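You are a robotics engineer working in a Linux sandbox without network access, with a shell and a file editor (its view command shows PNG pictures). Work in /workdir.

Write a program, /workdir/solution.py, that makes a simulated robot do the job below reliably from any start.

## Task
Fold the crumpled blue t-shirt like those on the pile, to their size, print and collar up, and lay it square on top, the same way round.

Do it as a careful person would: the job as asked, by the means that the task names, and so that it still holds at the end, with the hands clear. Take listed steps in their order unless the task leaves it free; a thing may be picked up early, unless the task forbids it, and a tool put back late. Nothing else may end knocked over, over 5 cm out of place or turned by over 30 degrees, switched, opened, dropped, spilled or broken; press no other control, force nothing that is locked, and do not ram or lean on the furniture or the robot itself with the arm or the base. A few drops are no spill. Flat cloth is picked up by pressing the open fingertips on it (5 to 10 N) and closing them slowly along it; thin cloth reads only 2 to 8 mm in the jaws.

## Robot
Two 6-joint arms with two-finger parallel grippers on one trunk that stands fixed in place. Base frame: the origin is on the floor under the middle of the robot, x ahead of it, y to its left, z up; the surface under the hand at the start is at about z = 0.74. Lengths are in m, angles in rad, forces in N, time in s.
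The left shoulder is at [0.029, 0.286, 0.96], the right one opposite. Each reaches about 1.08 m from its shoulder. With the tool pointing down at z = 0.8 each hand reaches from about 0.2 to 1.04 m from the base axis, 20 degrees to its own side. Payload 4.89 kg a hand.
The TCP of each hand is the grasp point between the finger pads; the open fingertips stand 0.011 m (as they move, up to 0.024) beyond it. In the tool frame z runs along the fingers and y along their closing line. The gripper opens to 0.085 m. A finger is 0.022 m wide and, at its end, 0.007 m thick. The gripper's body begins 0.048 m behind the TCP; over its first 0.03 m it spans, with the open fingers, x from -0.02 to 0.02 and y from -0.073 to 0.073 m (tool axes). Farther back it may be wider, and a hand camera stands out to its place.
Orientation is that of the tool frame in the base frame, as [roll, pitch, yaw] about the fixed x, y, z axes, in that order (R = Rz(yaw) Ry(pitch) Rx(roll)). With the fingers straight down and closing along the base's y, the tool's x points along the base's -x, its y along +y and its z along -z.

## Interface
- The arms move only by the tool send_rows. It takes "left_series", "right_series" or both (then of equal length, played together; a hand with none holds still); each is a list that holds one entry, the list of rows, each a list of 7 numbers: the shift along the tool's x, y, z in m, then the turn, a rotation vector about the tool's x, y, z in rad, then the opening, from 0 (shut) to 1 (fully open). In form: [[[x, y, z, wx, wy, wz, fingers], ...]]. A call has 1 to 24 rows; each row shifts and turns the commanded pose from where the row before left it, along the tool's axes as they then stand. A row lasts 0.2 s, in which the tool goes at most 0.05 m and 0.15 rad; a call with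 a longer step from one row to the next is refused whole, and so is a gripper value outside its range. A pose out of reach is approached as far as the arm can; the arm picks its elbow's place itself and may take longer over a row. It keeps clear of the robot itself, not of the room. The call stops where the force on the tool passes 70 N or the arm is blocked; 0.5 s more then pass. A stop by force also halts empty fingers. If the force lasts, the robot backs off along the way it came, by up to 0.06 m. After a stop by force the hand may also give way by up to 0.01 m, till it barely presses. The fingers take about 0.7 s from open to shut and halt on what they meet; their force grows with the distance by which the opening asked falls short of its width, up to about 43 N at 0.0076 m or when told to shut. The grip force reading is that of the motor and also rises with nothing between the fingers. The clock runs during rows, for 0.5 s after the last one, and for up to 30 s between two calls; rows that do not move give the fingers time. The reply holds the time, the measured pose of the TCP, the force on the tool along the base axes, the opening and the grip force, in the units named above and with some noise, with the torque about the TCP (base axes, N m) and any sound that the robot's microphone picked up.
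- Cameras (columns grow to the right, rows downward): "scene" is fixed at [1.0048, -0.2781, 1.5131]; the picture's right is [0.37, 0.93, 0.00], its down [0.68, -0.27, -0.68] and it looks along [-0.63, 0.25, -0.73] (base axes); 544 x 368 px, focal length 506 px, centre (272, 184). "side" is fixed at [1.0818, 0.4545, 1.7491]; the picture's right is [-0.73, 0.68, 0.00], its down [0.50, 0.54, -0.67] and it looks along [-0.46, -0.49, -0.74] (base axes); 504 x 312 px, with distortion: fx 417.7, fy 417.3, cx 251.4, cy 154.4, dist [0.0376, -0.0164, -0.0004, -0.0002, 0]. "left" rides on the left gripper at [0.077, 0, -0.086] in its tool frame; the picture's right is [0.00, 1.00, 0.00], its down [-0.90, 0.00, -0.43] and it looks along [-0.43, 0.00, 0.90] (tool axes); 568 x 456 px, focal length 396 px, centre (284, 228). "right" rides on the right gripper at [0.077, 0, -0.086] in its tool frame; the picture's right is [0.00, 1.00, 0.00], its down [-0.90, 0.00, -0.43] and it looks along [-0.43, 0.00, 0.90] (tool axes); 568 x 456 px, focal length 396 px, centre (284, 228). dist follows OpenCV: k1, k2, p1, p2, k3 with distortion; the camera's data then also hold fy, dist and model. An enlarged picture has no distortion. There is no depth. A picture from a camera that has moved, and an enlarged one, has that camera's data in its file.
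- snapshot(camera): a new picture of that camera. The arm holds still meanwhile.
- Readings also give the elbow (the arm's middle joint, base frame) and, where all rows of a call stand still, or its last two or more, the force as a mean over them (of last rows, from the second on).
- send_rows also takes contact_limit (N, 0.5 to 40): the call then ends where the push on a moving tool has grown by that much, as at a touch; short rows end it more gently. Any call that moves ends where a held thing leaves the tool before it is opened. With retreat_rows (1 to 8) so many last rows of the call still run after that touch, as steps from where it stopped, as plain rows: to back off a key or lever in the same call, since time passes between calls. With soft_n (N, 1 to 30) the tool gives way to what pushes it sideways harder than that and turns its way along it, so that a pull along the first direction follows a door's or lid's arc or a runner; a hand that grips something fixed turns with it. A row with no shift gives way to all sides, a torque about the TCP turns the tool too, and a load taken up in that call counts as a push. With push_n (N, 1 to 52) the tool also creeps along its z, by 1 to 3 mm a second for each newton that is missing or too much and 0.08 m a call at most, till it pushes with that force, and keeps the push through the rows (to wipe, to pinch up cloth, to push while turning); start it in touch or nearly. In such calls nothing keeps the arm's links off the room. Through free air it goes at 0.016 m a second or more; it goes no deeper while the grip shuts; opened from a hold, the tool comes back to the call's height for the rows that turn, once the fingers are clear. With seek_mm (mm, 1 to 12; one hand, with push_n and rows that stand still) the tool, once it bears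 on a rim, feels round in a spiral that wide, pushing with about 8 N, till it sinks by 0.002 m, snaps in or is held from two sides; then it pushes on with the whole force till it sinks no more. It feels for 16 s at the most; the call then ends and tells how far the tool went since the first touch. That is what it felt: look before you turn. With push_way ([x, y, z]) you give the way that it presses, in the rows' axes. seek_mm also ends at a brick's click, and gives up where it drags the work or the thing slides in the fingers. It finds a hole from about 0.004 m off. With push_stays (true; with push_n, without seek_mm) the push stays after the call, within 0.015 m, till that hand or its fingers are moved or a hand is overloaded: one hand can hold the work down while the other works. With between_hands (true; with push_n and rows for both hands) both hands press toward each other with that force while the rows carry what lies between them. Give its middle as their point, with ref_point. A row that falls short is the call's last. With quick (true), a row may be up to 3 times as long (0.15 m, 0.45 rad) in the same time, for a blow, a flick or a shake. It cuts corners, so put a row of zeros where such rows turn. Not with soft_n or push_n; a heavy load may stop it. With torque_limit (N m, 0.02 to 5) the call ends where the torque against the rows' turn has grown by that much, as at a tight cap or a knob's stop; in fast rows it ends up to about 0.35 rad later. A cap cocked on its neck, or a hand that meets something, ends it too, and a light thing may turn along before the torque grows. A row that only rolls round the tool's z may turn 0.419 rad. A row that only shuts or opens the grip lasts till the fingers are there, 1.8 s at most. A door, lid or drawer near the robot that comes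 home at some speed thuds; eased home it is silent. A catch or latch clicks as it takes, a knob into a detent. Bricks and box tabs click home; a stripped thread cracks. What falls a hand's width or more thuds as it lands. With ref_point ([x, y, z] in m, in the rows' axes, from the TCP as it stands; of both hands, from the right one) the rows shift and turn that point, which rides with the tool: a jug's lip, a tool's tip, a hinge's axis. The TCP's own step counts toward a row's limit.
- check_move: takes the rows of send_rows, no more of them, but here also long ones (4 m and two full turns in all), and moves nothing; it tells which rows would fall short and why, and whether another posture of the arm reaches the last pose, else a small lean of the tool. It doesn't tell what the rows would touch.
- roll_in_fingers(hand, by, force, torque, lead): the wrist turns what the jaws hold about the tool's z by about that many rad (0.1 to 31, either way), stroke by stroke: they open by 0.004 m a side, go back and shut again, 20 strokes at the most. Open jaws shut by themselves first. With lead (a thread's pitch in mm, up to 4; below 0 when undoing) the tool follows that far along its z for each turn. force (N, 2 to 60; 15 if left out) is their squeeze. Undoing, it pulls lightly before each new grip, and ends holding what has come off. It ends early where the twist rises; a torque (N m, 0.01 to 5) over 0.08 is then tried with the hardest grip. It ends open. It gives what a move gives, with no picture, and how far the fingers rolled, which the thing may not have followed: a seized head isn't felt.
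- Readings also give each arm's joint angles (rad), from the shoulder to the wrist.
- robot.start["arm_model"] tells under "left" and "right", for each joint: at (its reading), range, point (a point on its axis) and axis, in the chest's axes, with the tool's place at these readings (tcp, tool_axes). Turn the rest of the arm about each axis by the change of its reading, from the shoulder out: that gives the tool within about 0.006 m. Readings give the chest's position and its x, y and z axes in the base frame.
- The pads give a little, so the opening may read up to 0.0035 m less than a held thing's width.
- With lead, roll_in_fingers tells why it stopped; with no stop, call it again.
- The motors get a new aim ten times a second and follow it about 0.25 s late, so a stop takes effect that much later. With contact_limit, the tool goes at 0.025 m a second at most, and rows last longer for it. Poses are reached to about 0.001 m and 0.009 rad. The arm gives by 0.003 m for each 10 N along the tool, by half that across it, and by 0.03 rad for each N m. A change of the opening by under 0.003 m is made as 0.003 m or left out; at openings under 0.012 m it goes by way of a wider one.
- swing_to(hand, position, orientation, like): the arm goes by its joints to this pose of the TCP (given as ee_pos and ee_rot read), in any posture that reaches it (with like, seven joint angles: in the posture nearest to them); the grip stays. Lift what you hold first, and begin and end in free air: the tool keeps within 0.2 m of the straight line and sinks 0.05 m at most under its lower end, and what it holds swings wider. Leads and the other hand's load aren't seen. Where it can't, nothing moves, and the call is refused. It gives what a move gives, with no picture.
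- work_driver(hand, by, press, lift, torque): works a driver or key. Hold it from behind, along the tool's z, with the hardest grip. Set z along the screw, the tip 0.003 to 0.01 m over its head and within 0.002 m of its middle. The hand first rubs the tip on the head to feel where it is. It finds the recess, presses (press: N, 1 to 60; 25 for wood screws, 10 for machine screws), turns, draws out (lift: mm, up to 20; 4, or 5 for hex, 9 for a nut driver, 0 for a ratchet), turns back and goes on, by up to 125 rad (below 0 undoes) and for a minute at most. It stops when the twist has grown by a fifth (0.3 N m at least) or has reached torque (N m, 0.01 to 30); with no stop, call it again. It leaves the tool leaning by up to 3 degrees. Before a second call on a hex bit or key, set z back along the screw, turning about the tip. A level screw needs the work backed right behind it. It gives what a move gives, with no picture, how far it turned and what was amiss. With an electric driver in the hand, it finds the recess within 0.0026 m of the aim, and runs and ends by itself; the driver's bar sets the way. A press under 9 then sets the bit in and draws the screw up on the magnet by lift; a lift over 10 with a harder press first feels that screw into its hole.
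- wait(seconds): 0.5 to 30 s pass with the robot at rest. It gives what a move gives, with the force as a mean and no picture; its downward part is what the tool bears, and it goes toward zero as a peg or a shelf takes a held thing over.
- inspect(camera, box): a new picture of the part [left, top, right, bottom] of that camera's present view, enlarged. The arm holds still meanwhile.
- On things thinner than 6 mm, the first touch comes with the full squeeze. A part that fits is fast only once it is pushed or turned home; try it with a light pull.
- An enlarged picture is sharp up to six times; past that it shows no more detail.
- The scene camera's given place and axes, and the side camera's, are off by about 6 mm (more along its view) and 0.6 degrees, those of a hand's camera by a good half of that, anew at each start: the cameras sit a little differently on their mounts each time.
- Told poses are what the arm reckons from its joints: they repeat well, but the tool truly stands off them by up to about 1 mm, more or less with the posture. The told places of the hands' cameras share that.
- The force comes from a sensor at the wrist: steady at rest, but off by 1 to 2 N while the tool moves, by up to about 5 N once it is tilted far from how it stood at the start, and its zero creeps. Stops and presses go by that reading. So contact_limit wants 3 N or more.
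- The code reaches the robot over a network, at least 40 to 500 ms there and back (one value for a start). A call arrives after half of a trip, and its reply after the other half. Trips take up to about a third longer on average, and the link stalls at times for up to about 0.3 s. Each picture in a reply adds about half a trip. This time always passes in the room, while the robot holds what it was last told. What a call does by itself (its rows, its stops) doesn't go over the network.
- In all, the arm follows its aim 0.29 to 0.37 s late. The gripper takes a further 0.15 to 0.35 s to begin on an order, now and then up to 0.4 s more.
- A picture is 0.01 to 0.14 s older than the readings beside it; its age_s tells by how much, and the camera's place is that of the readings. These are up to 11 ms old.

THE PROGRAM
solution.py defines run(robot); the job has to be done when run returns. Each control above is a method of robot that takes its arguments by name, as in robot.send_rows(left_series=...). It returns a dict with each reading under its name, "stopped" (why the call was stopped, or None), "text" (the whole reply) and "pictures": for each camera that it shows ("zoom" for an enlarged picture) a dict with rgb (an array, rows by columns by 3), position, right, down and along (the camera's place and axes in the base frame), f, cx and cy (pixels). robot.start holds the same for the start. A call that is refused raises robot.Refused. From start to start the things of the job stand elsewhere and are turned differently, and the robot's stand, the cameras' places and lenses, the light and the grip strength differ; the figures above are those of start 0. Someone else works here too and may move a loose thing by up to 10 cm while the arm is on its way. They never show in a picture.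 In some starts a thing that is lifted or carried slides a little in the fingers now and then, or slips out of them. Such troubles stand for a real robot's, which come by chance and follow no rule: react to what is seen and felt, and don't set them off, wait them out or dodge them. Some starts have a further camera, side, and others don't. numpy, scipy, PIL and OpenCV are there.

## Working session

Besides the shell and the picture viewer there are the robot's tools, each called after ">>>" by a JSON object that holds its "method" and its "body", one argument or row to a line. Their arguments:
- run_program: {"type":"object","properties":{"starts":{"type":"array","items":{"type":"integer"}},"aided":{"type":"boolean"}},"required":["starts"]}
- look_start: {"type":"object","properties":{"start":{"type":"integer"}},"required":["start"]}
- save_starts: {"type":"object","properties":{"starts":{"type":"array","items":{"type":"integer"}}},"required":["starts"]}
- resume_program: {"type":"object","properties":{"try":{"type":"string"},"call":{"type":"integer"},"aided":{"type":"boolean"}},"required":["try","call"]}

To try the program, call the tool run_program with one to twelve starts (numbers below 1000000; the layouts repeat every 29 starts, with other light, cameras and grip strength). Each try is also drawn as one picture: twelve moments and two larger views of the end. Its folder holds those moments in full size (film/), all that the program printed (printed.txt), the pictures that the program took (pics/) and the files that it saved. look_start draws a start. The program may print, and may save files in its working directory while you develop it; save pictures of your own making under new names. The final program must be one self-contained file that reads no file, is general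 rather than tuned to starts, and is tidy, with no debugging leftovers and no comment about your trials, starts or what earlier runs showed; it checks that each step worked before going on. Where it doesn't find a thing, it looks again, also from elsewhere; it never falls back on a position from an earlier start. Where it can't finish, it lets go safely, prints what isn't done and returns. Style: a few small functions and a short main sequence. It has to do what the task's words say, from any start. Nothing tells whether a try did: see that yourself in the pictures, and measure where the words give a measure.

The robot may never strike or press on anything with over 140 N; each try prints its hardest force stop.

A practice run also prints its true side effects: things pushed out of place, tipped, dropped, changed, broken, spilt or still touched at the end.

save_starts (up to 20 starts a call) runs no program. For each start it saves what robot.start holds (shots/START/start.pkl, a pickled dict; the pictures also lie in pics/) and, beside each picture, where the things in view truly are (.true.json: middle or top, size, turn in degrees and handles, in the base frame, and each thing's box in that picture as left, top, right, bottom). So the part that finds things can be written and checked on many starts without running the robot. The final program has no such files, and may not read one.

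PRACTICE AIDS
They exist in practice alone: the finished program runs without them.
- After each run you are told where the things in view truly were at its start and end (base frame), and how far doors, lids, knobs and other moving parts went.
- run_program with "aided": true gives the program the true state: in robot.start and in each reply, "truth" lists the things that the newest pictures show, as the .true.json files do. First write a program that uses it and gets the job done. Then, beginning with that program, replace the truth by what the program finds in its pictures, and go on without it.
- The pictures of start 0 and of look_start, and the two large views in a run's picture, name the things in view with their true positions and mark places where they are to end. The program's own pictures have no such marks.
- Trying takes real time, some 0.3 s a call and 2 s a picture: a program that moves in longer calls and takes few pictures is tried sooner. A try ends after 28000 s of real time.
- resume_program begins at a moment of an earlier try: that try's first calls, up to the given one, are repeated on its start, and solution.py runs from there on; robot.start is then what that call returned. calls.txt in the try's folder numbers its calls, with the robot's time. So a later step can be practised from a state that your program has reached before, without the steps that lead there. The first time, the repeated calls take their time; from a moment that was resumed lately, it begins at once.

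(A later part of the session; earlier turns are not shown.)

View /workdir/view/a.png

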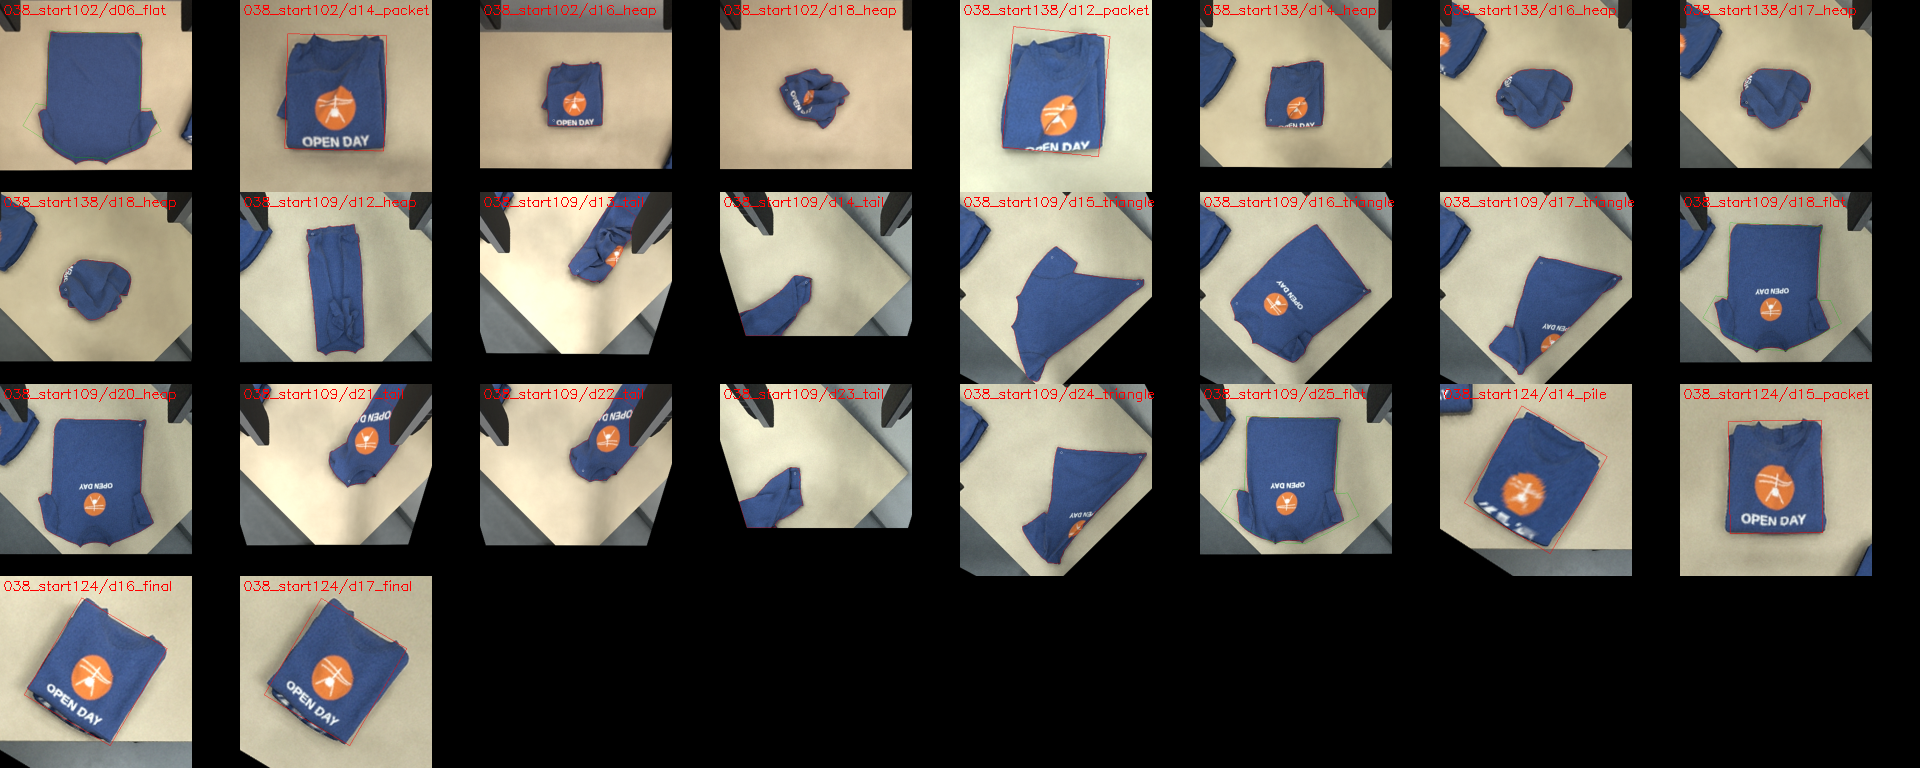

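```bash
cd /workdir; wc -l src/main.py; sed -n 1,420p src/main.py
```

```text
992 src/main.py
"""Fold the crumpled t-shirt like those on the pile and lay it on top of them."""
from collections import namedtuple
from contextlib import suppress
from dataclasses import dataclass, replace

import cv2
import numpy as np
from scipy.spatial.transform import Rotation

HANDS = ("left", "right")
OTHER = {"left": "right", "right": "left"}
SIDE = {"left": 1, "right": -1}
TABLE = 0.74
OPEN = 0.085    # the fingers' widest gap
BITE = 0.028    # so much of a cloth's edge goes between the fingers
TIP = 0.024     # from the TCP to the shut fingertips
REACH = 1.04    # from a shoulder, for a hand that carries the folded shirt
ATTEMPTS = 10
CELL = 0.002    # of the maps seen from above
GRID = np.stack(np.meshgrid(np.arange(0.1, 1.4, CELL), np.arange(-1.1, 1.1, CELL), indexing="ij"), -1)

# Half the outline of a flat t-shirt about its middle: toward the hem, toward the side.
HALF_SHIRT = np.array([(-0.24, 0.06), (-0.195, 0.15), (-0.13, 0.26), (-0.045, 0.215),
                       (-0.05, 0.172), (0.09, 0.172), (0.23, 0.172)])
SHIRT = np.vstack([HALF_SHIRT, HALF_SHIRT[::-1] * (1, -1)])
# Points on the room that the shirt takes up while it is laid flat, and while it still lies doubled.
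FLAT_ROOM = np.vstack([SHIRT, SHIRT / 2, SHIRT * (1, 0), SHIRT * (-0.9, 0.9), (-0.26, 0.08), (-0.26, -0.08)])
DOUBLED_ROOM = np.array([(along, side * across) for side in (1, -1)
                         for along, across in ((-0.2, 0.28), (-0.14, 0.3), (-0.04, 0.26), (0.06, 0.24))])

Aim = namedtuple("Aim", "xy z yaw gap tilt", defaults=(None, None, 0))
Pick = namedtuple("Pick", "xy out")    # a spot to pinch, and the way from it to the cloth's edge
View = namedtuple("View", "cloth logo table")
Packet = namedtuple("Packet", "frame length width top logo")


@dataclass
class Desk:
    top: np.ndarray            # the map of the table
    pile: Packet
    site: "Frame" = None       # where the shirt is to lie flat
    berth: np.ndarray = None   # where the pile is to stand meanwhile
    home: np.ndarray = None    # where the pile was first slid from


class Setback(Exception):
    """A step did not work."""


class Missed(Setback):
    """The fingers shut on nothing."""


class Short(Setback):
    """A hand did not get to its aim."""


class Stopped(Setback):
    """The robot ended a move early."""


def require(condition, trouble, kind=Setback):
    if not condition:
        raise kind(trouble)


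def norm(vector):
    return np.linalg.norm(vector, axis=-1)


class Frame:
    """An origin on the table with an axis u, and v to the left of it."""

    def __init__(self, origin, axis):
        self.origin, self.u = np.asarray(origin, float), axis / norm(axis)
        self.v = np.array([-self.u[1], self.u[0]])
        self.yaw = np.arctan2(self.u[1], self.u[0])

    def at(self, along, across):
        return self.origin + np.multiply.outer(along, self.u) + np.multiply.outer(across, self.v)

    def local(self, points):
        return (points - self.origin) @ self.u, (points - self.origin) @ self.v


# ---------------------------------------------------------------- moving

class Arms:
    """Moves the fingertips of both hands; a tool points down and leans outward only to reach."""

    def __init__(self, robot):
        self.robot, self.state = robot, robot.start
        chest = np.array(robot.start["chest position"])
        self.shoulder = {h: chest + robot.start["arm_model"][h]["point"][0] for h in HANDS}
        self.gap = {h: OPEN for h in HANDS}
        self.aim_error = {h: np.zeros(2) for h in HANDS}    # of the hand's camera: ahead, to the left
        self.bounds = -0.4, 0.4    # of y for an idle hand; walls may stand close beyond the table's ends

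    def reach(self, hand, xy):
        return norm(xy - self.shoulder[hand][:2])

    def pose(self, hand):
        return np.array(self.state[hand + "_ee_pos"]), Rotation.from_euler("xyz", self.state[hand + "_ee_rot"])

    def place(self, hand):
        """Where the fingertips are."""
        position, turn = self.pose(hand)
        fingers = turn.apply([0, 0, 1])
        tip = position + TIP * fingers - [0, 0, 0.011 * norm(fingers[:2])]
        _, _, z, w = (turn * Rotation.from_rotvec([0, np.pi, 0])).as_quat()
        return Aim(tip[:2], tip[2], 2 * np.arctan(z / w), self.gap[hand])

    def holds(self, hand):
        return self.gap[hand] == 0 and self.state[hand + "_finger_gap"] > 0.001

    def tool_pose(self, hand, xy, z, yaw, tilt):
        """The pose that puts the fingertips there, with the least lean that the arm needs for it."""
        out = (xy - self.shoulder[hand][:2]) / self.reach(hand, xy)
        lean = np.linspace(0, 1.1, 221)
        wrist_out = np.sqrt(max(self.reach(hand, xy) ** 2 - 0.127 ** 2, 0)) - 0.267 * np.sin(lean) - 0.1 * np.cos(lean)
        wrist_z = z + 0.267 * np.cos(lean) - 0.1 * np.sin(lean)
        wrist = np.hypot(wrist_out, wrist_z - self.shoulder[hand][2])
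        lean = lean[np.argmin(np.maximum(wrist, 0.8) + (wrist_z < TABLE + 0.135))]
        turn = Rotation.from_rotvec([lean * out[1], -lean * out[0], 0]) * Rotation.from_euler("xyz", [tilt, np.pi, yaw])
        return np.array([*xy, z + 0.011 * np.sin(lean)]) - turn.apply([0, 0, TIP]), turn

    def path(self, hands, stops, speed):
        """Poses and gaps of the hands, about a row apart, on straight lines through the stops."""
        here = {h: np.hstack(self.place(h)) for h in hands}
        path = [{h: (*self.pose(h), self.gap[h]) for h in hands}]
        for stop in stops:
            there = dict(here)
            for h, (xy, z, yaw, gap, tilt) in stop.items():
                out = xy - self.shoulder[h][:2]
                there[h] = np.array([*xy, z, np.arctan2(out[1], out[0]) if yaw is None else yaw,
                                     here[h][4] if gap is None else gap, tilt])
            count = max(max(norm(there[h][:3] - here[h][:3]) / (0.2 * speed), abs(there[h][3] - here[h][3]) / 0.13)
                        for h in hands)
            for share in np.linspace(0, 1, int(count) + 2)[1:]:
                between = {h: here[h] + share * (there[h] - here[h]) for h in hands}
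                path.append({h: (*self.tool_pose(h, p[:2], p[2], p[3], p[5]), p[4]) for h, p in between.items()})
            here = there
        return path

    def move(self, *stops, speed=0.22, rest=0):
        """Goes through the stops (hand: Aim), then stands still for so many rows."""
        hands = [h for h in HANDS if any(h in stop for stop in stops)]
        path = self.path(hands, stops, speed)
        rows = [row for a, b in zip(path, path[1:] + path[-1:] * rest) for row in rows_between(a, b)]
        rows += rows[-1:] * (rest - 1)
        for first in range(0, len(rows), 24):
            part = rows[first:first + 24]
            self.send({h: [row[h][0] for row in part] for h in hands})
            for h in hands:
                require(norm(self.pose(h)[0] - part[-1][h][1]) < 0.025, f"the {h} hand fell short", Short)

    def grip(self, hands, gap, rest=0, **options):
        self.send({h: [[0] * 6 + [self.gap[h] / OPEN]] * rest + [[0] * 6 + [gap / OPEN]] for h in hands}, **options)

    def send(self, rows, **options):
        try:
            self.state = self.robot.send_rows(**{h + "_series": [r] for h, r in rows.items()}, **options)
        except self.robot.Refused as refusal:
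            raise Setback(str(refusal))
        self.gap.update({h: r[-1][6] * OPEN for h, r in rows.items()})
        require(not self.state["stopped"], self.state["stopped"], Stopped)

    def parked(self, hand, y=0.0):
        """The aim for an idle hand, out of the way of one that works at that y."""
        y = SIDE[hand] * np.clip(SIDE[hand] * y + 0.58, 0.35, 0.85)
        return Aim(np.array([0.45, np.clip(y, *self.bounds)]), 1.05)

    def travel(self, first, *stops):
        """As move, but an idle hand makes way, and low hands first go straight up."""
        first = {**{OTHER[h]: self.parked(OTHER[h], aim.xy[1]) for h, aim in first.items() if self.gap[OTHER[h]]}, **first}
        low = {h: self.place(h) for h in first if self.place(h).z < TABLE + 0.09}
        rise = [{h: p._replace(z=p.z + 0.06) for h, p in low.items()}] if low else []
        self.move(*rise, first, *stops)


def rows_between(start, end):
    """Rows (hand: the row and the position it leads to) that keep within a row's limits."""
    shift = {h: end[h][0] - start[h][0] for h in start}
    turn = {h: (start[h][1].inv() * end[h][1]).as_rotvec() for h in start}
    count = 1 + int(max(max(norm(shift[h]) / 0.0495, norm(turn[h]) / 0.148) for h in start))
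    for i in range(count):
        row = {}
        for h, (position, rotation, _) in start.items():
            axes = rotation * Rotation.from_rotvec(turn[h] * i / count)
            numbers = [*axes.inv().apply(shift[h] / count), *turn[h] / count, np.clip(end[h][2] / OPEN, 0, 1)]
            row[h] = [float(n) for n in numbers], position + shift[h] * (i + 1) / count
        yield row


# ---------------------------------------------------------------- seeing

def see(picture, height=TABLE + 0.004):
    """Maps of what the picture shows, taken to lie at that height. Colours count against the table's."""
    rgb = cv2.GaussianBlur(picture["rgb"].astype(np.float32), (0, 0), 0.8) + 4
    warmth = np.log(rgb[..., 0] / rgb[..., 2])
    warmth -= np.percentile(warmth[(rgb.max(2) > 40) & (warmth < 0.75)], 85)
    light = rgb[..., 2] / np.median(rgb[..., 2][abs(warmth) < 0.05])
    ray = np.dstack([GRID, np.full(GRID.shape[:2], height)]) - picture["position"]
    depth = np.maximum(ray @ picture["along"], 1e-3)
    column = (picture["cx"] + picture["f"] * (ray @ picture["right"]) / depth).astype(np.float32)
    row = (picture["cy"] + picture["f"] * (ray @ picture["down"]) / depth).astype(np.float32)
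    warmth, light = (cv2.remap(image, column, row, cv2.INTER_LINEAR) for image in (warmth, light))
    DEV['ortho'] = cv2.remap(picture["rgb"], column, row, cv2.INTER_LINEAR)  #dev
    blue = morph((warmth < -0.55) & (light > 0.2), cv2.MORPH_OPEN, 0.002)
    white = (warmth < -0.2) & (light > 0.85) & morph(blue, cv2.MORPH_DILATE, 0.016)
    logo = morph((warmth > 0.4) & (light > 0.1), cv2.MORPH_CLOSE, 0.012)
    table = morph((abs(warmth) < 0.11) & (light > 0.4), cv2.MORPH_OPEN, 0.02)
    return View(morph(blue | white | logo, cv2.MORPH_CLOSE, 0.004), logo, table)


def morph(mask, operation, radius):
    size = 2 * round(radius / CELL) + 1
    return cv2.morphologyEx(mask.astype(np.uint8), operation, cv2.getStructuringElement(cv2.MORPH_ELLIPSE, (size, size))) > 0


def outlines(mask):
    """The outlines of a map's patches, largest first."""
    found, _ = cv2.findContours(mask.astype(np.uint8), cv2.RETR_EXTERNAL, cv2.CHAIN_APPROX_NONE)
    return sorted((GRID[c[:, 0, 1], c[:, 0, 0]] for c in found), key=area, reverse=True)


def area(outline):
    return cv2.contourArea(outline.astype(np.float32))


def cells(points):
    return np.round((points - GRID[0, 0]) / CELL).astype(np.int32)


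def lookup(grid, points):
    index = cells(points).clip(0, np.array(grid.shape) - 1)
    return grid[index[..., 0], index[..., 1]]


def filled(outline):
    return cv2.fillPoly(np.zeros(GRID.shape[:2], np.uint8), [cells(outline)[:, ::-1]], 1) > 0


def box(points, toward):
    """The least rectangle round the points: its frame, with u as near that direction as may be, length and width."""
    middle, _, angle = cv2.minAreaRect(points.astype(np.float32))
    angles = np.radians(angle + 90 * np.arange(4))
    axes = np.column_stack([np.cos(angles), np.sin(angles)])
    frame = Frame(middle, axes[np.argmax(axes @ toward)])
    return frame, *np.ptp(frame.local(points), axis=1)


def covered(pile, margin):
    along, across = pile.frame.local(GRID)
    return (abs(along) < pile.length / 2 + margin) & (abs(across) < pile.width / 2 + margin)


def find_packets(view, top):
    """Folded shirts in view. The logo lies nearer the fold than the collar, so u points to the collar."""
    patches = outlines(morph(filled_all(view.cloth), cv2.MORPH_OPEN, 0.04))
    for logo in outlines(view.logo):
        middle, radius = cv2.minEnclosingCircle(logo.astype(np.float32))
        if radius < 0.03 or area(logo) < 0.65 * np.pi * radius ** 2:
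            continue
        middle = GRID[filled(logo)].mean(0)
        for patch in patches:
            frame, length, width = box(patch, GRID[filled(patch)].mean(0) - middle)
            if lookup(filled(patch), middle) and max(length, width) < 0.33 and area(patch) > 0.75 * length * width:
                along, across = frame.local(GRID[view.cloth & morph(filled(patch), cv2.MORPH_DILATE, 0.02)])
                along = along[abs(across) < width / 3]
                yield Packet(Frame(frame.at((along.min() + along.max()) / 2, 0), frame.u), np.ptp(along), width, top, middle)


def filled_all(mask):
    return np.any([filled(outline) for outline in outlines(mask)[:4]] + [mask], axis=0)


def picture_of(arms, hand, xy, z=1.27, yaw=0.0):
    """A picture of that spot from above, or from as near as the arm gets."""
    aim = Aim(xy, z, yaw, OPEN)
    for _ in range(12):
        position, turn = arms.tool_pose(hand, aim.xy, z, yaw, 0)
        eye, look = position + turn.apply([0.077, 0, -0.086]), turn.apply([-0.36, 0, 1])
        aim = aim._replace(xy=aim.xy + 0.25 * (xy - eye[:2] - look[:2] * (TABLE - eye[2]) / look[2]))
    with suppress(Short):
        arms.travel({hand: aim})
    picture = arms.robot.snapshot(camera=hand)["pictures"][hand]
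    error = Rotation.from_rotvec([0, 0, yaw]).apply([*arms.aim_error[hand], 0])
    return {**picture, "position": picture["position"] - error}


def nearer(arms, xy):
    return min(HANDS, key=lambda hand: arms.reach(hand, xy))


def measure_pile(arms, pile):
    """Two pictures from above give the pile's height, then its outline at that height."""
    hand = nearer(arms, pile.frame.origin)
    pictures, logos = [], []
    for across in (0.06, -0.06):
        pictures.append(picture_of(arms, hand, pile.frame.at(0, across), 1.12, pile.frame.yaw))
        found = packet_near(pictures[-1], pile)
        logos.append(found.logo)
    slopes = [(p["position"][:2] - logo) / (p["position"][2] - pile.top) for p, logo in zip(pictures, logos)]
    parallax = slopes[0] - slopes[1]
    pile = pile._replace(top=pile.top + (logos[1] - logos[0]) @ parallax / (parallax @ parallax))
    a, b = (packet_near(picture, pile) for picture in pictures)
    pile = Packet(Frame((a.frame.origin + b.frame.origin) / 2, a.frame.u + b.frame.u),
                  (a.length + b.length) / 2, (a.width + b.width) / 2, pile.top, (a.logo + b.logo) / 2)
    note('pile', pile.frame.origin, np.degrees(pile.frame.yaw), pile.length, pile.width, pile.top, pile.frame.local(pile.logo))  #dev
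    show('pile', pile.frame.origin, [corners_of(*pile[:3])], half=0.2)  #dev
    return pile


def packet_near(picture, pile):
    found = [p for p in find_packets(see(picture, pile.top), pile.top) if norm(p.frame.origin - pile.frame.origin) < 0.16]
    require(found, "the pile is not where it was")
    return found[0]


def survey(arms, known):
    """Finds the table, the pile and the loose shirt; a shirt that is nowhere else lies on the known pile."""
    table = cloth = np.zeros(GRID.shape[:2], bool)
    packets = [known.pile] if known else []
    for x, y in ((0.42, 0.3), (0.3, 0.25), (0.55, 0.2), (0.45, 0.38)):
        arms.travel({h: Aim(np.array([x, SIDE[h] * y]), 1.34, 0.0, OPEN) for h in HANDS})
        for hand in HANDS:
            picture = arms.robot.snapshot(camera=hand)["pictures"][hand]
            view = see(picture)
            for patch in outlines(view.table)[:1]:
                table = table | filled(patch)
            cloth = cloth | view.cloth
            packets += find_packets(see(picture, TABLE + 0.04), TABLE + 0.04)
        if packets and table.any():
            top = filled(cv2.convexHull(GRID[table].astype(np.float32))[:, 0])
            arms.bounds = GRID[top][:, 1].min(), GRID[top][:, 1].max()
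            pile = known.pile if known else max(packets, key=lambda p: min(p.length, p.width))
            loose = outlines(cloth & top & ~covered(pile, 0.05))
            if loose and area(loose[0]) > 0.015:
                with suppress(Setback):
                    pile = measure_pile(arms, pile)
                return Desk(top, pile, *plan_site(arms, top, pile), known and known.home), loose[0].mean(0)
    require(known, "the shirt and the pile were not both found")
    return known, None


def room(free, spots, shape):
    """How clear of the bounds of the free map a shape's points stay at each of those spots."""
    clearance = cv2.distanceTransform(np.pad(free, 1).astype(np.uint8), cv2.DIST_L2, 5)[1:-1, 1:-1] * CELL
    return lookup(clearance, spots[:, None] + shape).min(1)


def pile_spots(pile, free, step):
    """Spots within the free map that the pile may be slid to, its own among them, and how far it slides to each."""
    along, across = step * np.mgrid[-round(0.4 / step):0.4 / step, -round(0.4 / step):0.4 / step].reshape(2, -1)
    spots, ways = pile.frame.at(along, across), abs(along) + abs(across)
    edge = pile.frame.at(*np.mgrid[-1:2, -1:2].reshape(2, -1) * [[pile.length / 2], [pile.width / 2]]) - pile.frame.origin
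    fits = (room(free, spots, edge) >= 0.005) | (ways == 0)
    return spots[fits], ways[fits]


def plan_site(arms, top, pile):
    """A site for the flat shirt that needs little stretch of the arms, and a berth for the pile clear of it.

    The pile is to leave its place only where the shirt would else lie at the limit of reach."""
    spots = GRID[230:400:5, 350:-350:5].reshape(-1, 2)
    strain = np.max([arms.reach(h, spots + (0.22, SIDE[h] * 0.06)) for h in HANDS], 0)
    cramp = np.maximum(0.37 - np.min([arms.reach(h, spots + (-0.245, SIDE[h] * 0.075)) for h in HANDS], 0), 0)
    cost = strain + 3 * np.maximum(strain - 0.92, 0) + 9 * np.maximum(strain - 1.02, 0) + 9 * cramp
    on_table = room(top, spots, FLAT_ROOM)
    spots, cost, on_table = (values[(on_table >= 0.02) & (strain < 1.1)] for values in (spots, cost, on_table))
    plans = []
    for berth, way in zip(*pile_spots(pile, morph(top, cv2.MORPH_ERODE, 0.015), 0.04)):
        along, across = Frame(berth, pile.frame.u).local(spots[:, None] + FLAT_ROOM)
        off_pile = np.hypot(np.maximum(abs(along) - pile.length / 2, 0), np.maximum(abs(across) - pile.width / 2, 0))
        clear = np.minimum(on_table, off_pile.min(1) - 0.023)
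        total = cost - 2 * np.minimum(clear, 0.06) + (way > 0) * (0.4 + 0.5 * way)
        if np.any(clear >= 0.02) and (way == 0 or arms.reach(nearer(arms, berth), berth) < 0.88):
            best = np.argmin(total + 99 * (clear < 0.02))
            plans.append((total[best], spots[best], berth))
    require(plans, "there is no room to spread the shirt")
    _, site, berth = min(plans, key=lambda plan: plan[0])
    note('site', site, max(arms.reach(h, site + (0.22, SIDE[h] * 0.06)) for h in HANDS), 'berth', pile.frame.local(berth), berth)  #dev
    return Frame(site, np.array([1, 0])), berth


def plan_aside(desk):
    """The place nearest the site with room for the doubled shirt, which is wider, and for the hands that lay it."""
    spots = desk.site.at(*np.mgrid[0:0.1:11j, -0.1:0.1:21j].reshape(2, -1))
    plans = []
    for yaw in (0, 0.78, -0.78):
        axes = Frame((0, 0), np.array([np.cos(yaw), np.sin(yaw)]))
        clear = np.minimum(room(desk.top & ~covered(desk.pile, 0.02), spots, axes.at(*DOUBLED_ROOM.T)),
                           room(desk.top, spots, axes.at(0.23, np.array([0.3, -0.3]))))
        cost = norm(spots - desk.site.origin) - 6 * np.minimum(clear, 0.025) + 0.03 * abs(yaw)
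        plans.append((cost.min(), Frame(spots[np.argmin(cost)], axes.u)))
    return min(plans, key=lambda plan: plan[0])[1]


def find_shirt(arms, desk, xy=None, turn=0):
    """The outline of the shirt near that spot, and whether its print shows."""
    xy = desk.site.origin if xy is None else xy
    for _ in range(3):
        view = see(picture_of(arms, nearer(arms, xy), xy, yaw=desk.site.yaw + turn))
        patches = outlines(view.cloth & desk.top & ~covered(desk.pile, 0.012))
        require(patches and area(patches[0]) > 0.01, "the shirt is not in view")
        middle = (patches[0].min(0) + patches[0].max(0)) / 2
        if norm(middle - xy) < 0.15:
            break
        xy = middle
    return patches[0], (view.logo & filled(patches[0])).sum() * CELL ** 2 > 0.0042


def calibrate(arms, desk):
    """The flat shirt seems to shift as the camera turns; that tells how far off the camera's aim is."""
    hand = nearer(arms, desk.site.origin)
    turn = -SIDE[hand]
    turned, straight = (complex(*GRID[filled(find_shirt(arms, desk, turn=t)[0])].mean(0)) for t in (turn, 0))
    error = (turned - straight) / (np.exp(1j * turn) - 1) / np.exp(1j * desk.site.yaw)
    note('aim', error.real, error.imag)  #dev
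```

```bash
cd /workdir; sed -n 420,720p src/main.py
```

```text
    note('aim', error.real, error.imag)  #dev
    if abs(error) < 0.02:
        arms.aim_error[hand] += (error.real, error.imag)


def corner(outline, direction, bite=0.025, favour=0):
    """The pick that far inside the outline's farthest point in that direction."""
    tip = outline[np.argmax(outline @ direction + favour)]
    out = tip - GRID[filled(outline) & (norm(GRID - tip) < 0.05)].mean(0)
    return Pick(tip - bite * out / norm(out), out / norm(out))


def rim(outline, xy, out, bite=BITE):
    """The pick that far inside the place where a line from that spot leaves the outline."""
    along, across = Frame(xy, out).local(outline)
    require(np.any(abs(across) < 0.006), "the shirt's edge is not where it should be")
    return Pick(xy + (along[abs(across) < 0.006].max() - bite) * out, out)


def hem_corner(outline, frame, hand):
    """The pick at the hem's corner on that hand's side, with the shirt's side edge between the fingers."""
    tip = Frame(*corner(outline, frame.u + 0.8 * SIDE[hand] * frame.v, 0))
    end, out = (tip.u - SIDE[hand] * tip.v) / np.sqrt(2), (tip.u + SIDE[hand] * tip.v) / np.sqrt(2)
    return rim(outline, tip.origin - 0.018 * end, out)


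def sleeve_end(outline, frame, hand):
    return rim(outline, frame.at(-0.12, 0), SIDE[hand] * frame.v)


# ---------------------------------------------------------------- handling cloth

def shutting_along(way, near):
    """The yaw, nearest the given one, at which the fingers shut along that way."""
    return near + (np.arctan2(way[1], way[0]) - near) % np.pi - np.pi / 2


def straddle(arms, desk, hand, pick, gap):
    """The aim with one fingertip over the pick, and the other that far out from it, over free table."""
    xy, out = pick
    arm = Frame(xy, xy - arms.shoulder[hand][:2])
    if arms.reach(hand, xy) > 0.9:
        out = arm.v * np.sign(arm.v @ out)
    free = morph(desk.top, cv2.MORPH_ERODE, 0.01) & ~covered(desk.pile, 0.018)
    for turn in (0, 0.5, -0.5, 1, -1):
        way = Frame((0, 0), out).at(np.cos(turn), np.sin(turn))
        if lookup(free, np.array([xy, xy + gap * way])).all():
            if turn: note('turned', turn)  #dev
            return Aim(xy + gap / 2 * way, TABLE + 0.06, shutting_along(way, arm.yaw - 0.3 * SIDE[hand]), gap)
    raise Setback("the shirt lies too near the pile or the table's edge")


def pinch(arms, desk, picks, gap=0.042, tilt=0.0):
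    """Presses one fingertip on the cloth (hand: Pick), and sweeps the edge in to it with the other.

    On many layers, a tilt keeps the sweeping fingertip down on the table."""
    aims, rows = {}, {}
    for h, pick in picks.items():
        aim = straddle(arms, desk, h, pick, gap)
        inward = np.sign((aim.xy - pick.xy) @ [np.sin(aim.yaw), -np.cos(aim.yaw)])
        aims[h] = aim._replace(tilt=-inward * tilt)
        rows[h] = [[0, float(step * inward * gap / 6), step * tilt * gap / 4, 0, 0, 0, share * gap / OPEN]
                   for step, share in [(0, 1)] * (5 if tilt else 3) + [(1, 0.67), (1, 0.33), (1, 0), (0, 0)]]
    arms.travel(aims, {h: aim._replace(z=TABLE + 0.008 + 0.025 * tilt) for h, aim in aims.items()})
    try:
        arms.send(rows, push_n=7)
    except Stopped:
        arms.grip(picks, 0)
    snap(arms, picks)  #dev
    note('gaps', [arms.state[h + '_finger_gap'] * 1000 for h in picks])  #dev
    if not all(arms.holds(h) for h in picks):
        arms.grip(picks, gap)
        raise Missed("the fingers missed the cloth")


def catch(arms, desk, hand, pick):
    """Shuts the fingers just clear of the table, on an edge that stands up; tells whether they hold it."""
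    aim = straddle(arms, desk, hand, Pick(pick.xy - 0.018 * pick.out, pick.out), 0.068)
    arms.travel({hand: aim}, {hand: aim._replace(z=TABLE + 0.004)})
    snap(arms, [hand])  #dev
    arms.send({hand: [[0] * 6 + [share * aim.gap / OPEN] for share in (0.8, 0.6, 0.4, 0.2, 0, 0, 0)]})
    snap(arms, [hand])  #dev
    note('catch', arms.state[hand + '_finger_gap'] * 1000)  #dev
    if not arms.holds(hand):
        arms.grip([hand], 0.042)
    return arms.holds(hand)


def retried(step):
    """After a miss, the step begins again with a fresh look."""
    def again(*args):
        for _ in range(2):
            try:
                return step(*args)
            except Missed as miss:
                print(miss)
                note('MISS')  #dev
        return step(*args)
    return again


def release(arms, ways):
    """Lets go, and tips the pinched ends over in those directions as the fingers rise."""
    arms.grip(ways, 0.028)
    places = {h: arms.place(h) for h in ways}
    arms.move({h: Aim(xy + 0.04 * ways[h], z + 0.006, yaw) for h, (xy, z, yaw, *_) in places.items()}, speed=0.1)


def abreast(frame, along, span, z, square=False):
    """Aims side by side; square turns the fingers to shut along the frame."""
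    return {h: Aim(frame.at(along, SIDE[h] * span / 2), z, frame.yaw - SIDE[h] * np.pi / 2 if square else None)
            for h in HANDS}


def stretch(arms, site, along, z, span, step):
    """Lifts the cloth and parts the hands till it is taut between them; gives that span."""
    arms.travel(abreast(site, along, span, z))
    slack = np.inf
    while True:
        arms.move(abreast(site, along, span, z), rest=2)
        pull = np.subtract(arms.state["right_mean force"], arms.state["left_mean force"])[:2] @ site.v
        slack = min(slack, pull)
        note('stretch', span, pull)  #dev
        if pull > slack + 2.5:
            return span
        span += step
        require(span < 0.65, "the shirt does not come taut")


def lay(arms, site, start, end, span, hang):
    """Brushes the hanging cloth down on the table between those places along the site, and lets go."""
    way = np.sign(end - start)
    arms.move(abreast(site, start, span, TABLE + hang + 0.03),
              abreast(site, start + 0.05 * way, span, TABLE + hang - 0.05),
              abreast(site, end - 0.08 * way, span, TABLE + 0.06),
              abreast(site, end, span - 0.008, TABLE + 0.012))
    release(arms, {h: SIDE[h] * site.v for h in HANDS})


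def fold_over(arms, ends, height, way, tug=0):
    """Carries the pinched spots over to their ends (hand: spot) in arcs, and lets go.

    The arcs end beyond that by the tug, which draws the flap straight."""
    stops = []
    for share in np.linspace(0, 1, 9)[1:]:
        stops.append({})
        for h, end in ends.items():
            xy, _, yaw, *_ = arms.place(h)
            turn = shutting_along(way, yaw) - yaw
            stops[-1][h] = Aim(xy + (end + tug - xy) * (1 - np.cos(np.pi * share)) / 2,
                               TABLE + height * share + 0.42 * norm(end - xy) * np.sin(np.pi * share),
                               yaw + share * turn * (abs(turn) < 0.9))
    arms.move(*stops, {h: stops[-1][h]._replace(xy=end) for h, end in ends.items()}, speed=0.16)
    release(arms, {h: way for h in ends})


def slide(arms, desk, xy):
    """Pushes the pile along its own axes to that spot, with both fingertips of a free hand low at its side."""
    pile, middle = desk.pile, desk.pile.frame.origin
    hand = min((h for h in HANDS if arms.gap[h]), key=lambda h: arms.reach(h, middle))
    desk.home = middle if desk.home is None else desk.home
    for axis, size in ((pile.frame.u, pile.length), (pile.frame.v, pile.width)):
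        distance = (xy - middle) @ axis
        if abs(distance) > 0.005:
            way = np.sign(distance) * axis
            yaw = pile.frame.yaw + np.pi / 2 * (way @ pile.frame.v)
            start, end = middle - (size / 2 + 0.05) * way, middle + (abs(distance) - size / 2) * way
            arms.travel({hand: Aim(start, TABLE + 0.16, yaw, OPEN)}, {hand: Aim(start, TABLE - 0.004, yaw)})
            arms.move({hand: Aim(end, TABLE - 0.004, yaw)}, {hand: Aim(end - 0.03 * way, TABLE + 0.01, yaw)},
                      {hand: Aim(end - 0.03 * way, TABLE + 0.16, yaw)}, speed=0.1)
            middle = middle + distance * axis
            desk.pile = pile._replace(frame=Frame(middle, pile.frame.u))


# ---------------------------------------------------------------- spreading

@retried
def pick_tip(arms, desk, xy):
    """Pinches an outstanding tip: one on the left, or on the right of a shirt spread face up. Gives the hand."""
    outline, face_up = find_shirt(arms, desk, xy)
    outward = outline - GRID[filled(outline)].mean(0)
    side = -1 if face_up and area(outline) > 0.1 else 1
    free = morph(desk.top, cv2.MORPH_ERODE, 0.016) & ~covered(desk.pile, 0.05)
    handy = lookup(free, outline) & (np.min([arms.reach(h, outline) for h in HANDS], 0) < 1.02)
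    tip = corner(outline, outward[np.argmax(norm(outward) + 0.4 * side * outward @ desk.site.v + handy)], favour=handy)
    show('heap', outline.mean(0), [outline], [tip.xy])  #dev
    hand = "left" if arms.reach("left", tip.xy) < 0.95 else nearer(arms, tip.xy)
    pinch(arms, desk, {hand: tip})
    return hand


def make_room(arms, desk, hand):
    """Slides the pile to its berth, while that hand holds the shirt up out of the way."""
    if norm(desk.berth - desk.pile.frame.origin) > 0.03:
        arms.move({hand: arms.place(hand)._replace(z=TABLE + 0.25)}, {hand: Aim(arms.place(hand).xy, TABLE + 0.62)})
        slide(arms, desk, desk.berth)
        arms.travel({OTHER[hand]: arms.parked(OTHER[hand])})


def trail(arms, site, hand):
    """Lets the shirt hang from the hand, then draws it out so that its lowest corner lies on the table."""
    foot = site.at(-0.08, -SIDE[hand] * 0.1)
    arms.move({hand: arms.place(hand)._replace(z=max(arms.place(hand).z, TABLE + 0.25))})
    arms.travel({hand: Aim(foot, TABLE + 0.6)})
    arms.move({hand: Aim(foot + 0.03 * SIDE[hand] * site.v, TABLE + 0.53)},
              {hand: Aim(site.at(-0.03, SIDE[hand] * 0.25), TABLE + 0.3)})
    return foot


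@retried
def pick_tail(arms, desk, hand, foot):
    """Pinches the end of the trail with that hand; gives its distance from the other hand."""
    held = arms.place(OTHER[hand])
    view = see(picture_of(arms, hand, foot + 0.05 * SIDE[hand] * desk.site.v, 1.12))
    patches = outlines(view.cloth & desk.top & ~covered(desk.pile, 0.012) & (norm(GRID - foot) < 0.35))
    require(patches, "the shirt's lowest corner is not in view")
    tip = corner(patches[0], foot - held.xy, 0.022)
    require(norm(tip.xy - held.xy) > 0.2, "the shirt does not hang loose")
    show('tail', foot, [patches[0]], [tip.xy])  #dev
    pinch(arms, desk, {hand: tip})
    return np.hypot(norm(tip.xy - held.xy), held.z - TABLE)


def lay_by_ends(arms, desk, hand, swaps):
    """A shirt hung by a cuff or a hem corner has the corner opposite, or the other cuff, lowest.

    A swap gives up the first grip, which may be neither, for the lowest corner."""
    for turn in range(3):
        foot = trail(arms, desk.site, hand)
        span = pick_tail(arms, desk, OTHER[hand], foot)
        if turn >= swaps:
            span = stretch(arms, desk.site, 0.08, TABLE + 0.39, span - 0.02, 0.024)
            if span > 0.46:
                return lay(arms, desk.site, 0.2, -0.19, span - 0.02, 0.35)
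        arms.travel(abreast(desk.site, 0.0, 0.3, TABLE + 0.3))
        arms.grip([hand], 0.04)
        arms.move({hand: Aim(desk.site.at(-0.11, SIDE[hand] * 0.3), TABLE + 0.3)})
        hand = OTHER[hand]
    raise Setback("no two opposite corners were found")


def far_hem(outline, site):
    """Picks at the corners of the hem, if that lies straight along the far side."""
    ends = [outline[np.argmax(outline @ (site.u + 0.8 * SIDE[h] * site.v))] for h in HANDS]
    if 0.27 < norm(ends[0] - ends[1]) < 0.37:
        hem = Frame(np.mean(ends, 0), np.array([[0, 1], [-1, 0]]) @ (ends[0] - ends[1]))
        along, across = hem.local(outline)
        body = lookup(filled(outline), hem.at(*np.mgrid[-0.15:-0.025:0.01, -0.12:0.12:0.01]))
        note('hem?', along.max(), body.mean(), np.degrees(hem.yaw - site.yaw), np.ptp(across[along > -0.12]))  #dev
        if along.max() < 0.025 and body.mean() > 0.95 and np.ptp(across[along > -0.12]) < 0.39:
            return {h: hem_corner(outline, hem, h) for h in HANDS}


def triangle_picks(outline, site):
    """Picks at the cuffs or at the hem's corners, for a shirt that lies folded slantwise with its peak ahead.

    The shorter side from the peak to the base is the hem if it is straight, or if the longer is too short for the shoulders."""
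    outward = {h: SIDE[h] * site.v - 0.5 * site.u for h in HANDS}
    cuffs = max(({h: corner(outline, outward[h]), OTHER[h]: corner(outline, site.u - 0.9 * SIDE[h] * site.v)} for h in HANDS),
                key=lambda picks: apart(picks) + max(pick.xy @ site.u for pick in picks.values()))
    hand = min(HANDS, key=lambda h: norm(corner(outline, outward[h]).xy - corner(outline, site.u).xy))
    end, peak = (corner(outline, way, 0).xy for way in (outward[hand], site.u))
    require(norm(peak - end) > 0.2, "the shirt is still bunched up")
    along, across = Frame(end, peak - end).local(outline)
    bulges = [(SIDE[hand] * across[abs(along - a) < 0.004]).max() for a in np.arange(0.06, norm(peak - end) - 0.02, 0.01)]
    note('slant', norm(peak - end), min(bulges), max(bulges), 'cuffs', apart(cuffs))  #dev
    if apart(cuffs) < 0.465 or (0.31 < norm(peak - end) < 0.355 and np.abs(bulges).max() < 0.018):
        return {hand: corner(outline, outward[hand]), OTHER[hand]: corner(outline, site.u)}
    return cuffs


def apart(picks):
    return norm(picks["left"].xy - picks["right"].xy)


def lay_by_picks(arms, desk, aside, picks):
    """What proves as wide as the hem is laid away from the robot on the site; anything wider, toward it and aside.

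    Gives the place that it was laid on."""
    site = desk.site
    pinch(arms, desk, picks)
    if apart(picks) < 0.37:
        span = stretch(arms, site, -0.15, TABLE + 0.5, apart(picks) - 0.025, 0.012)
    else:
        span = stretch(arms, aside, 0.1, TABLE + 0.4, apart(picks) - 0.05, 0.024)
    if span < 0.37:
        lay(arms, site, max(-0.33, 0.28 - site.origin[0]), 0.218, span - 0.006, 0.45)
        return site
    lay(arms, aside, 0.22, -0.19, span - 0.02, 0.36)
    return aside


def body_frame(outline, frame, start, end):
    """The middle of the shirt with u along its two straight sides, and its length and width."""
    lines = [edge_line(outline, frame, side, start, end) for side in (1, -1)]
    frame = Frame((lines[0].origin + lines[1].origin) / 2, lines[0].u + lines[1].u)
    along, across = frame.local(outline)
    hem = np.median(along[(abs(across) < 0.07) & (along > along.mean())])
    width = np.subtract(*(frame.local(line.at((start + end) / 2, 0))[1] for line in lines))
    note('body', width, hem - along.min(), np.degrees(lines[0].yaw), np.degrees(lines[1].yaw))  #dev
    return Frame(frame.at((hem + along.min()) / 2, 0), frame.u), hem - along.min(), width
```

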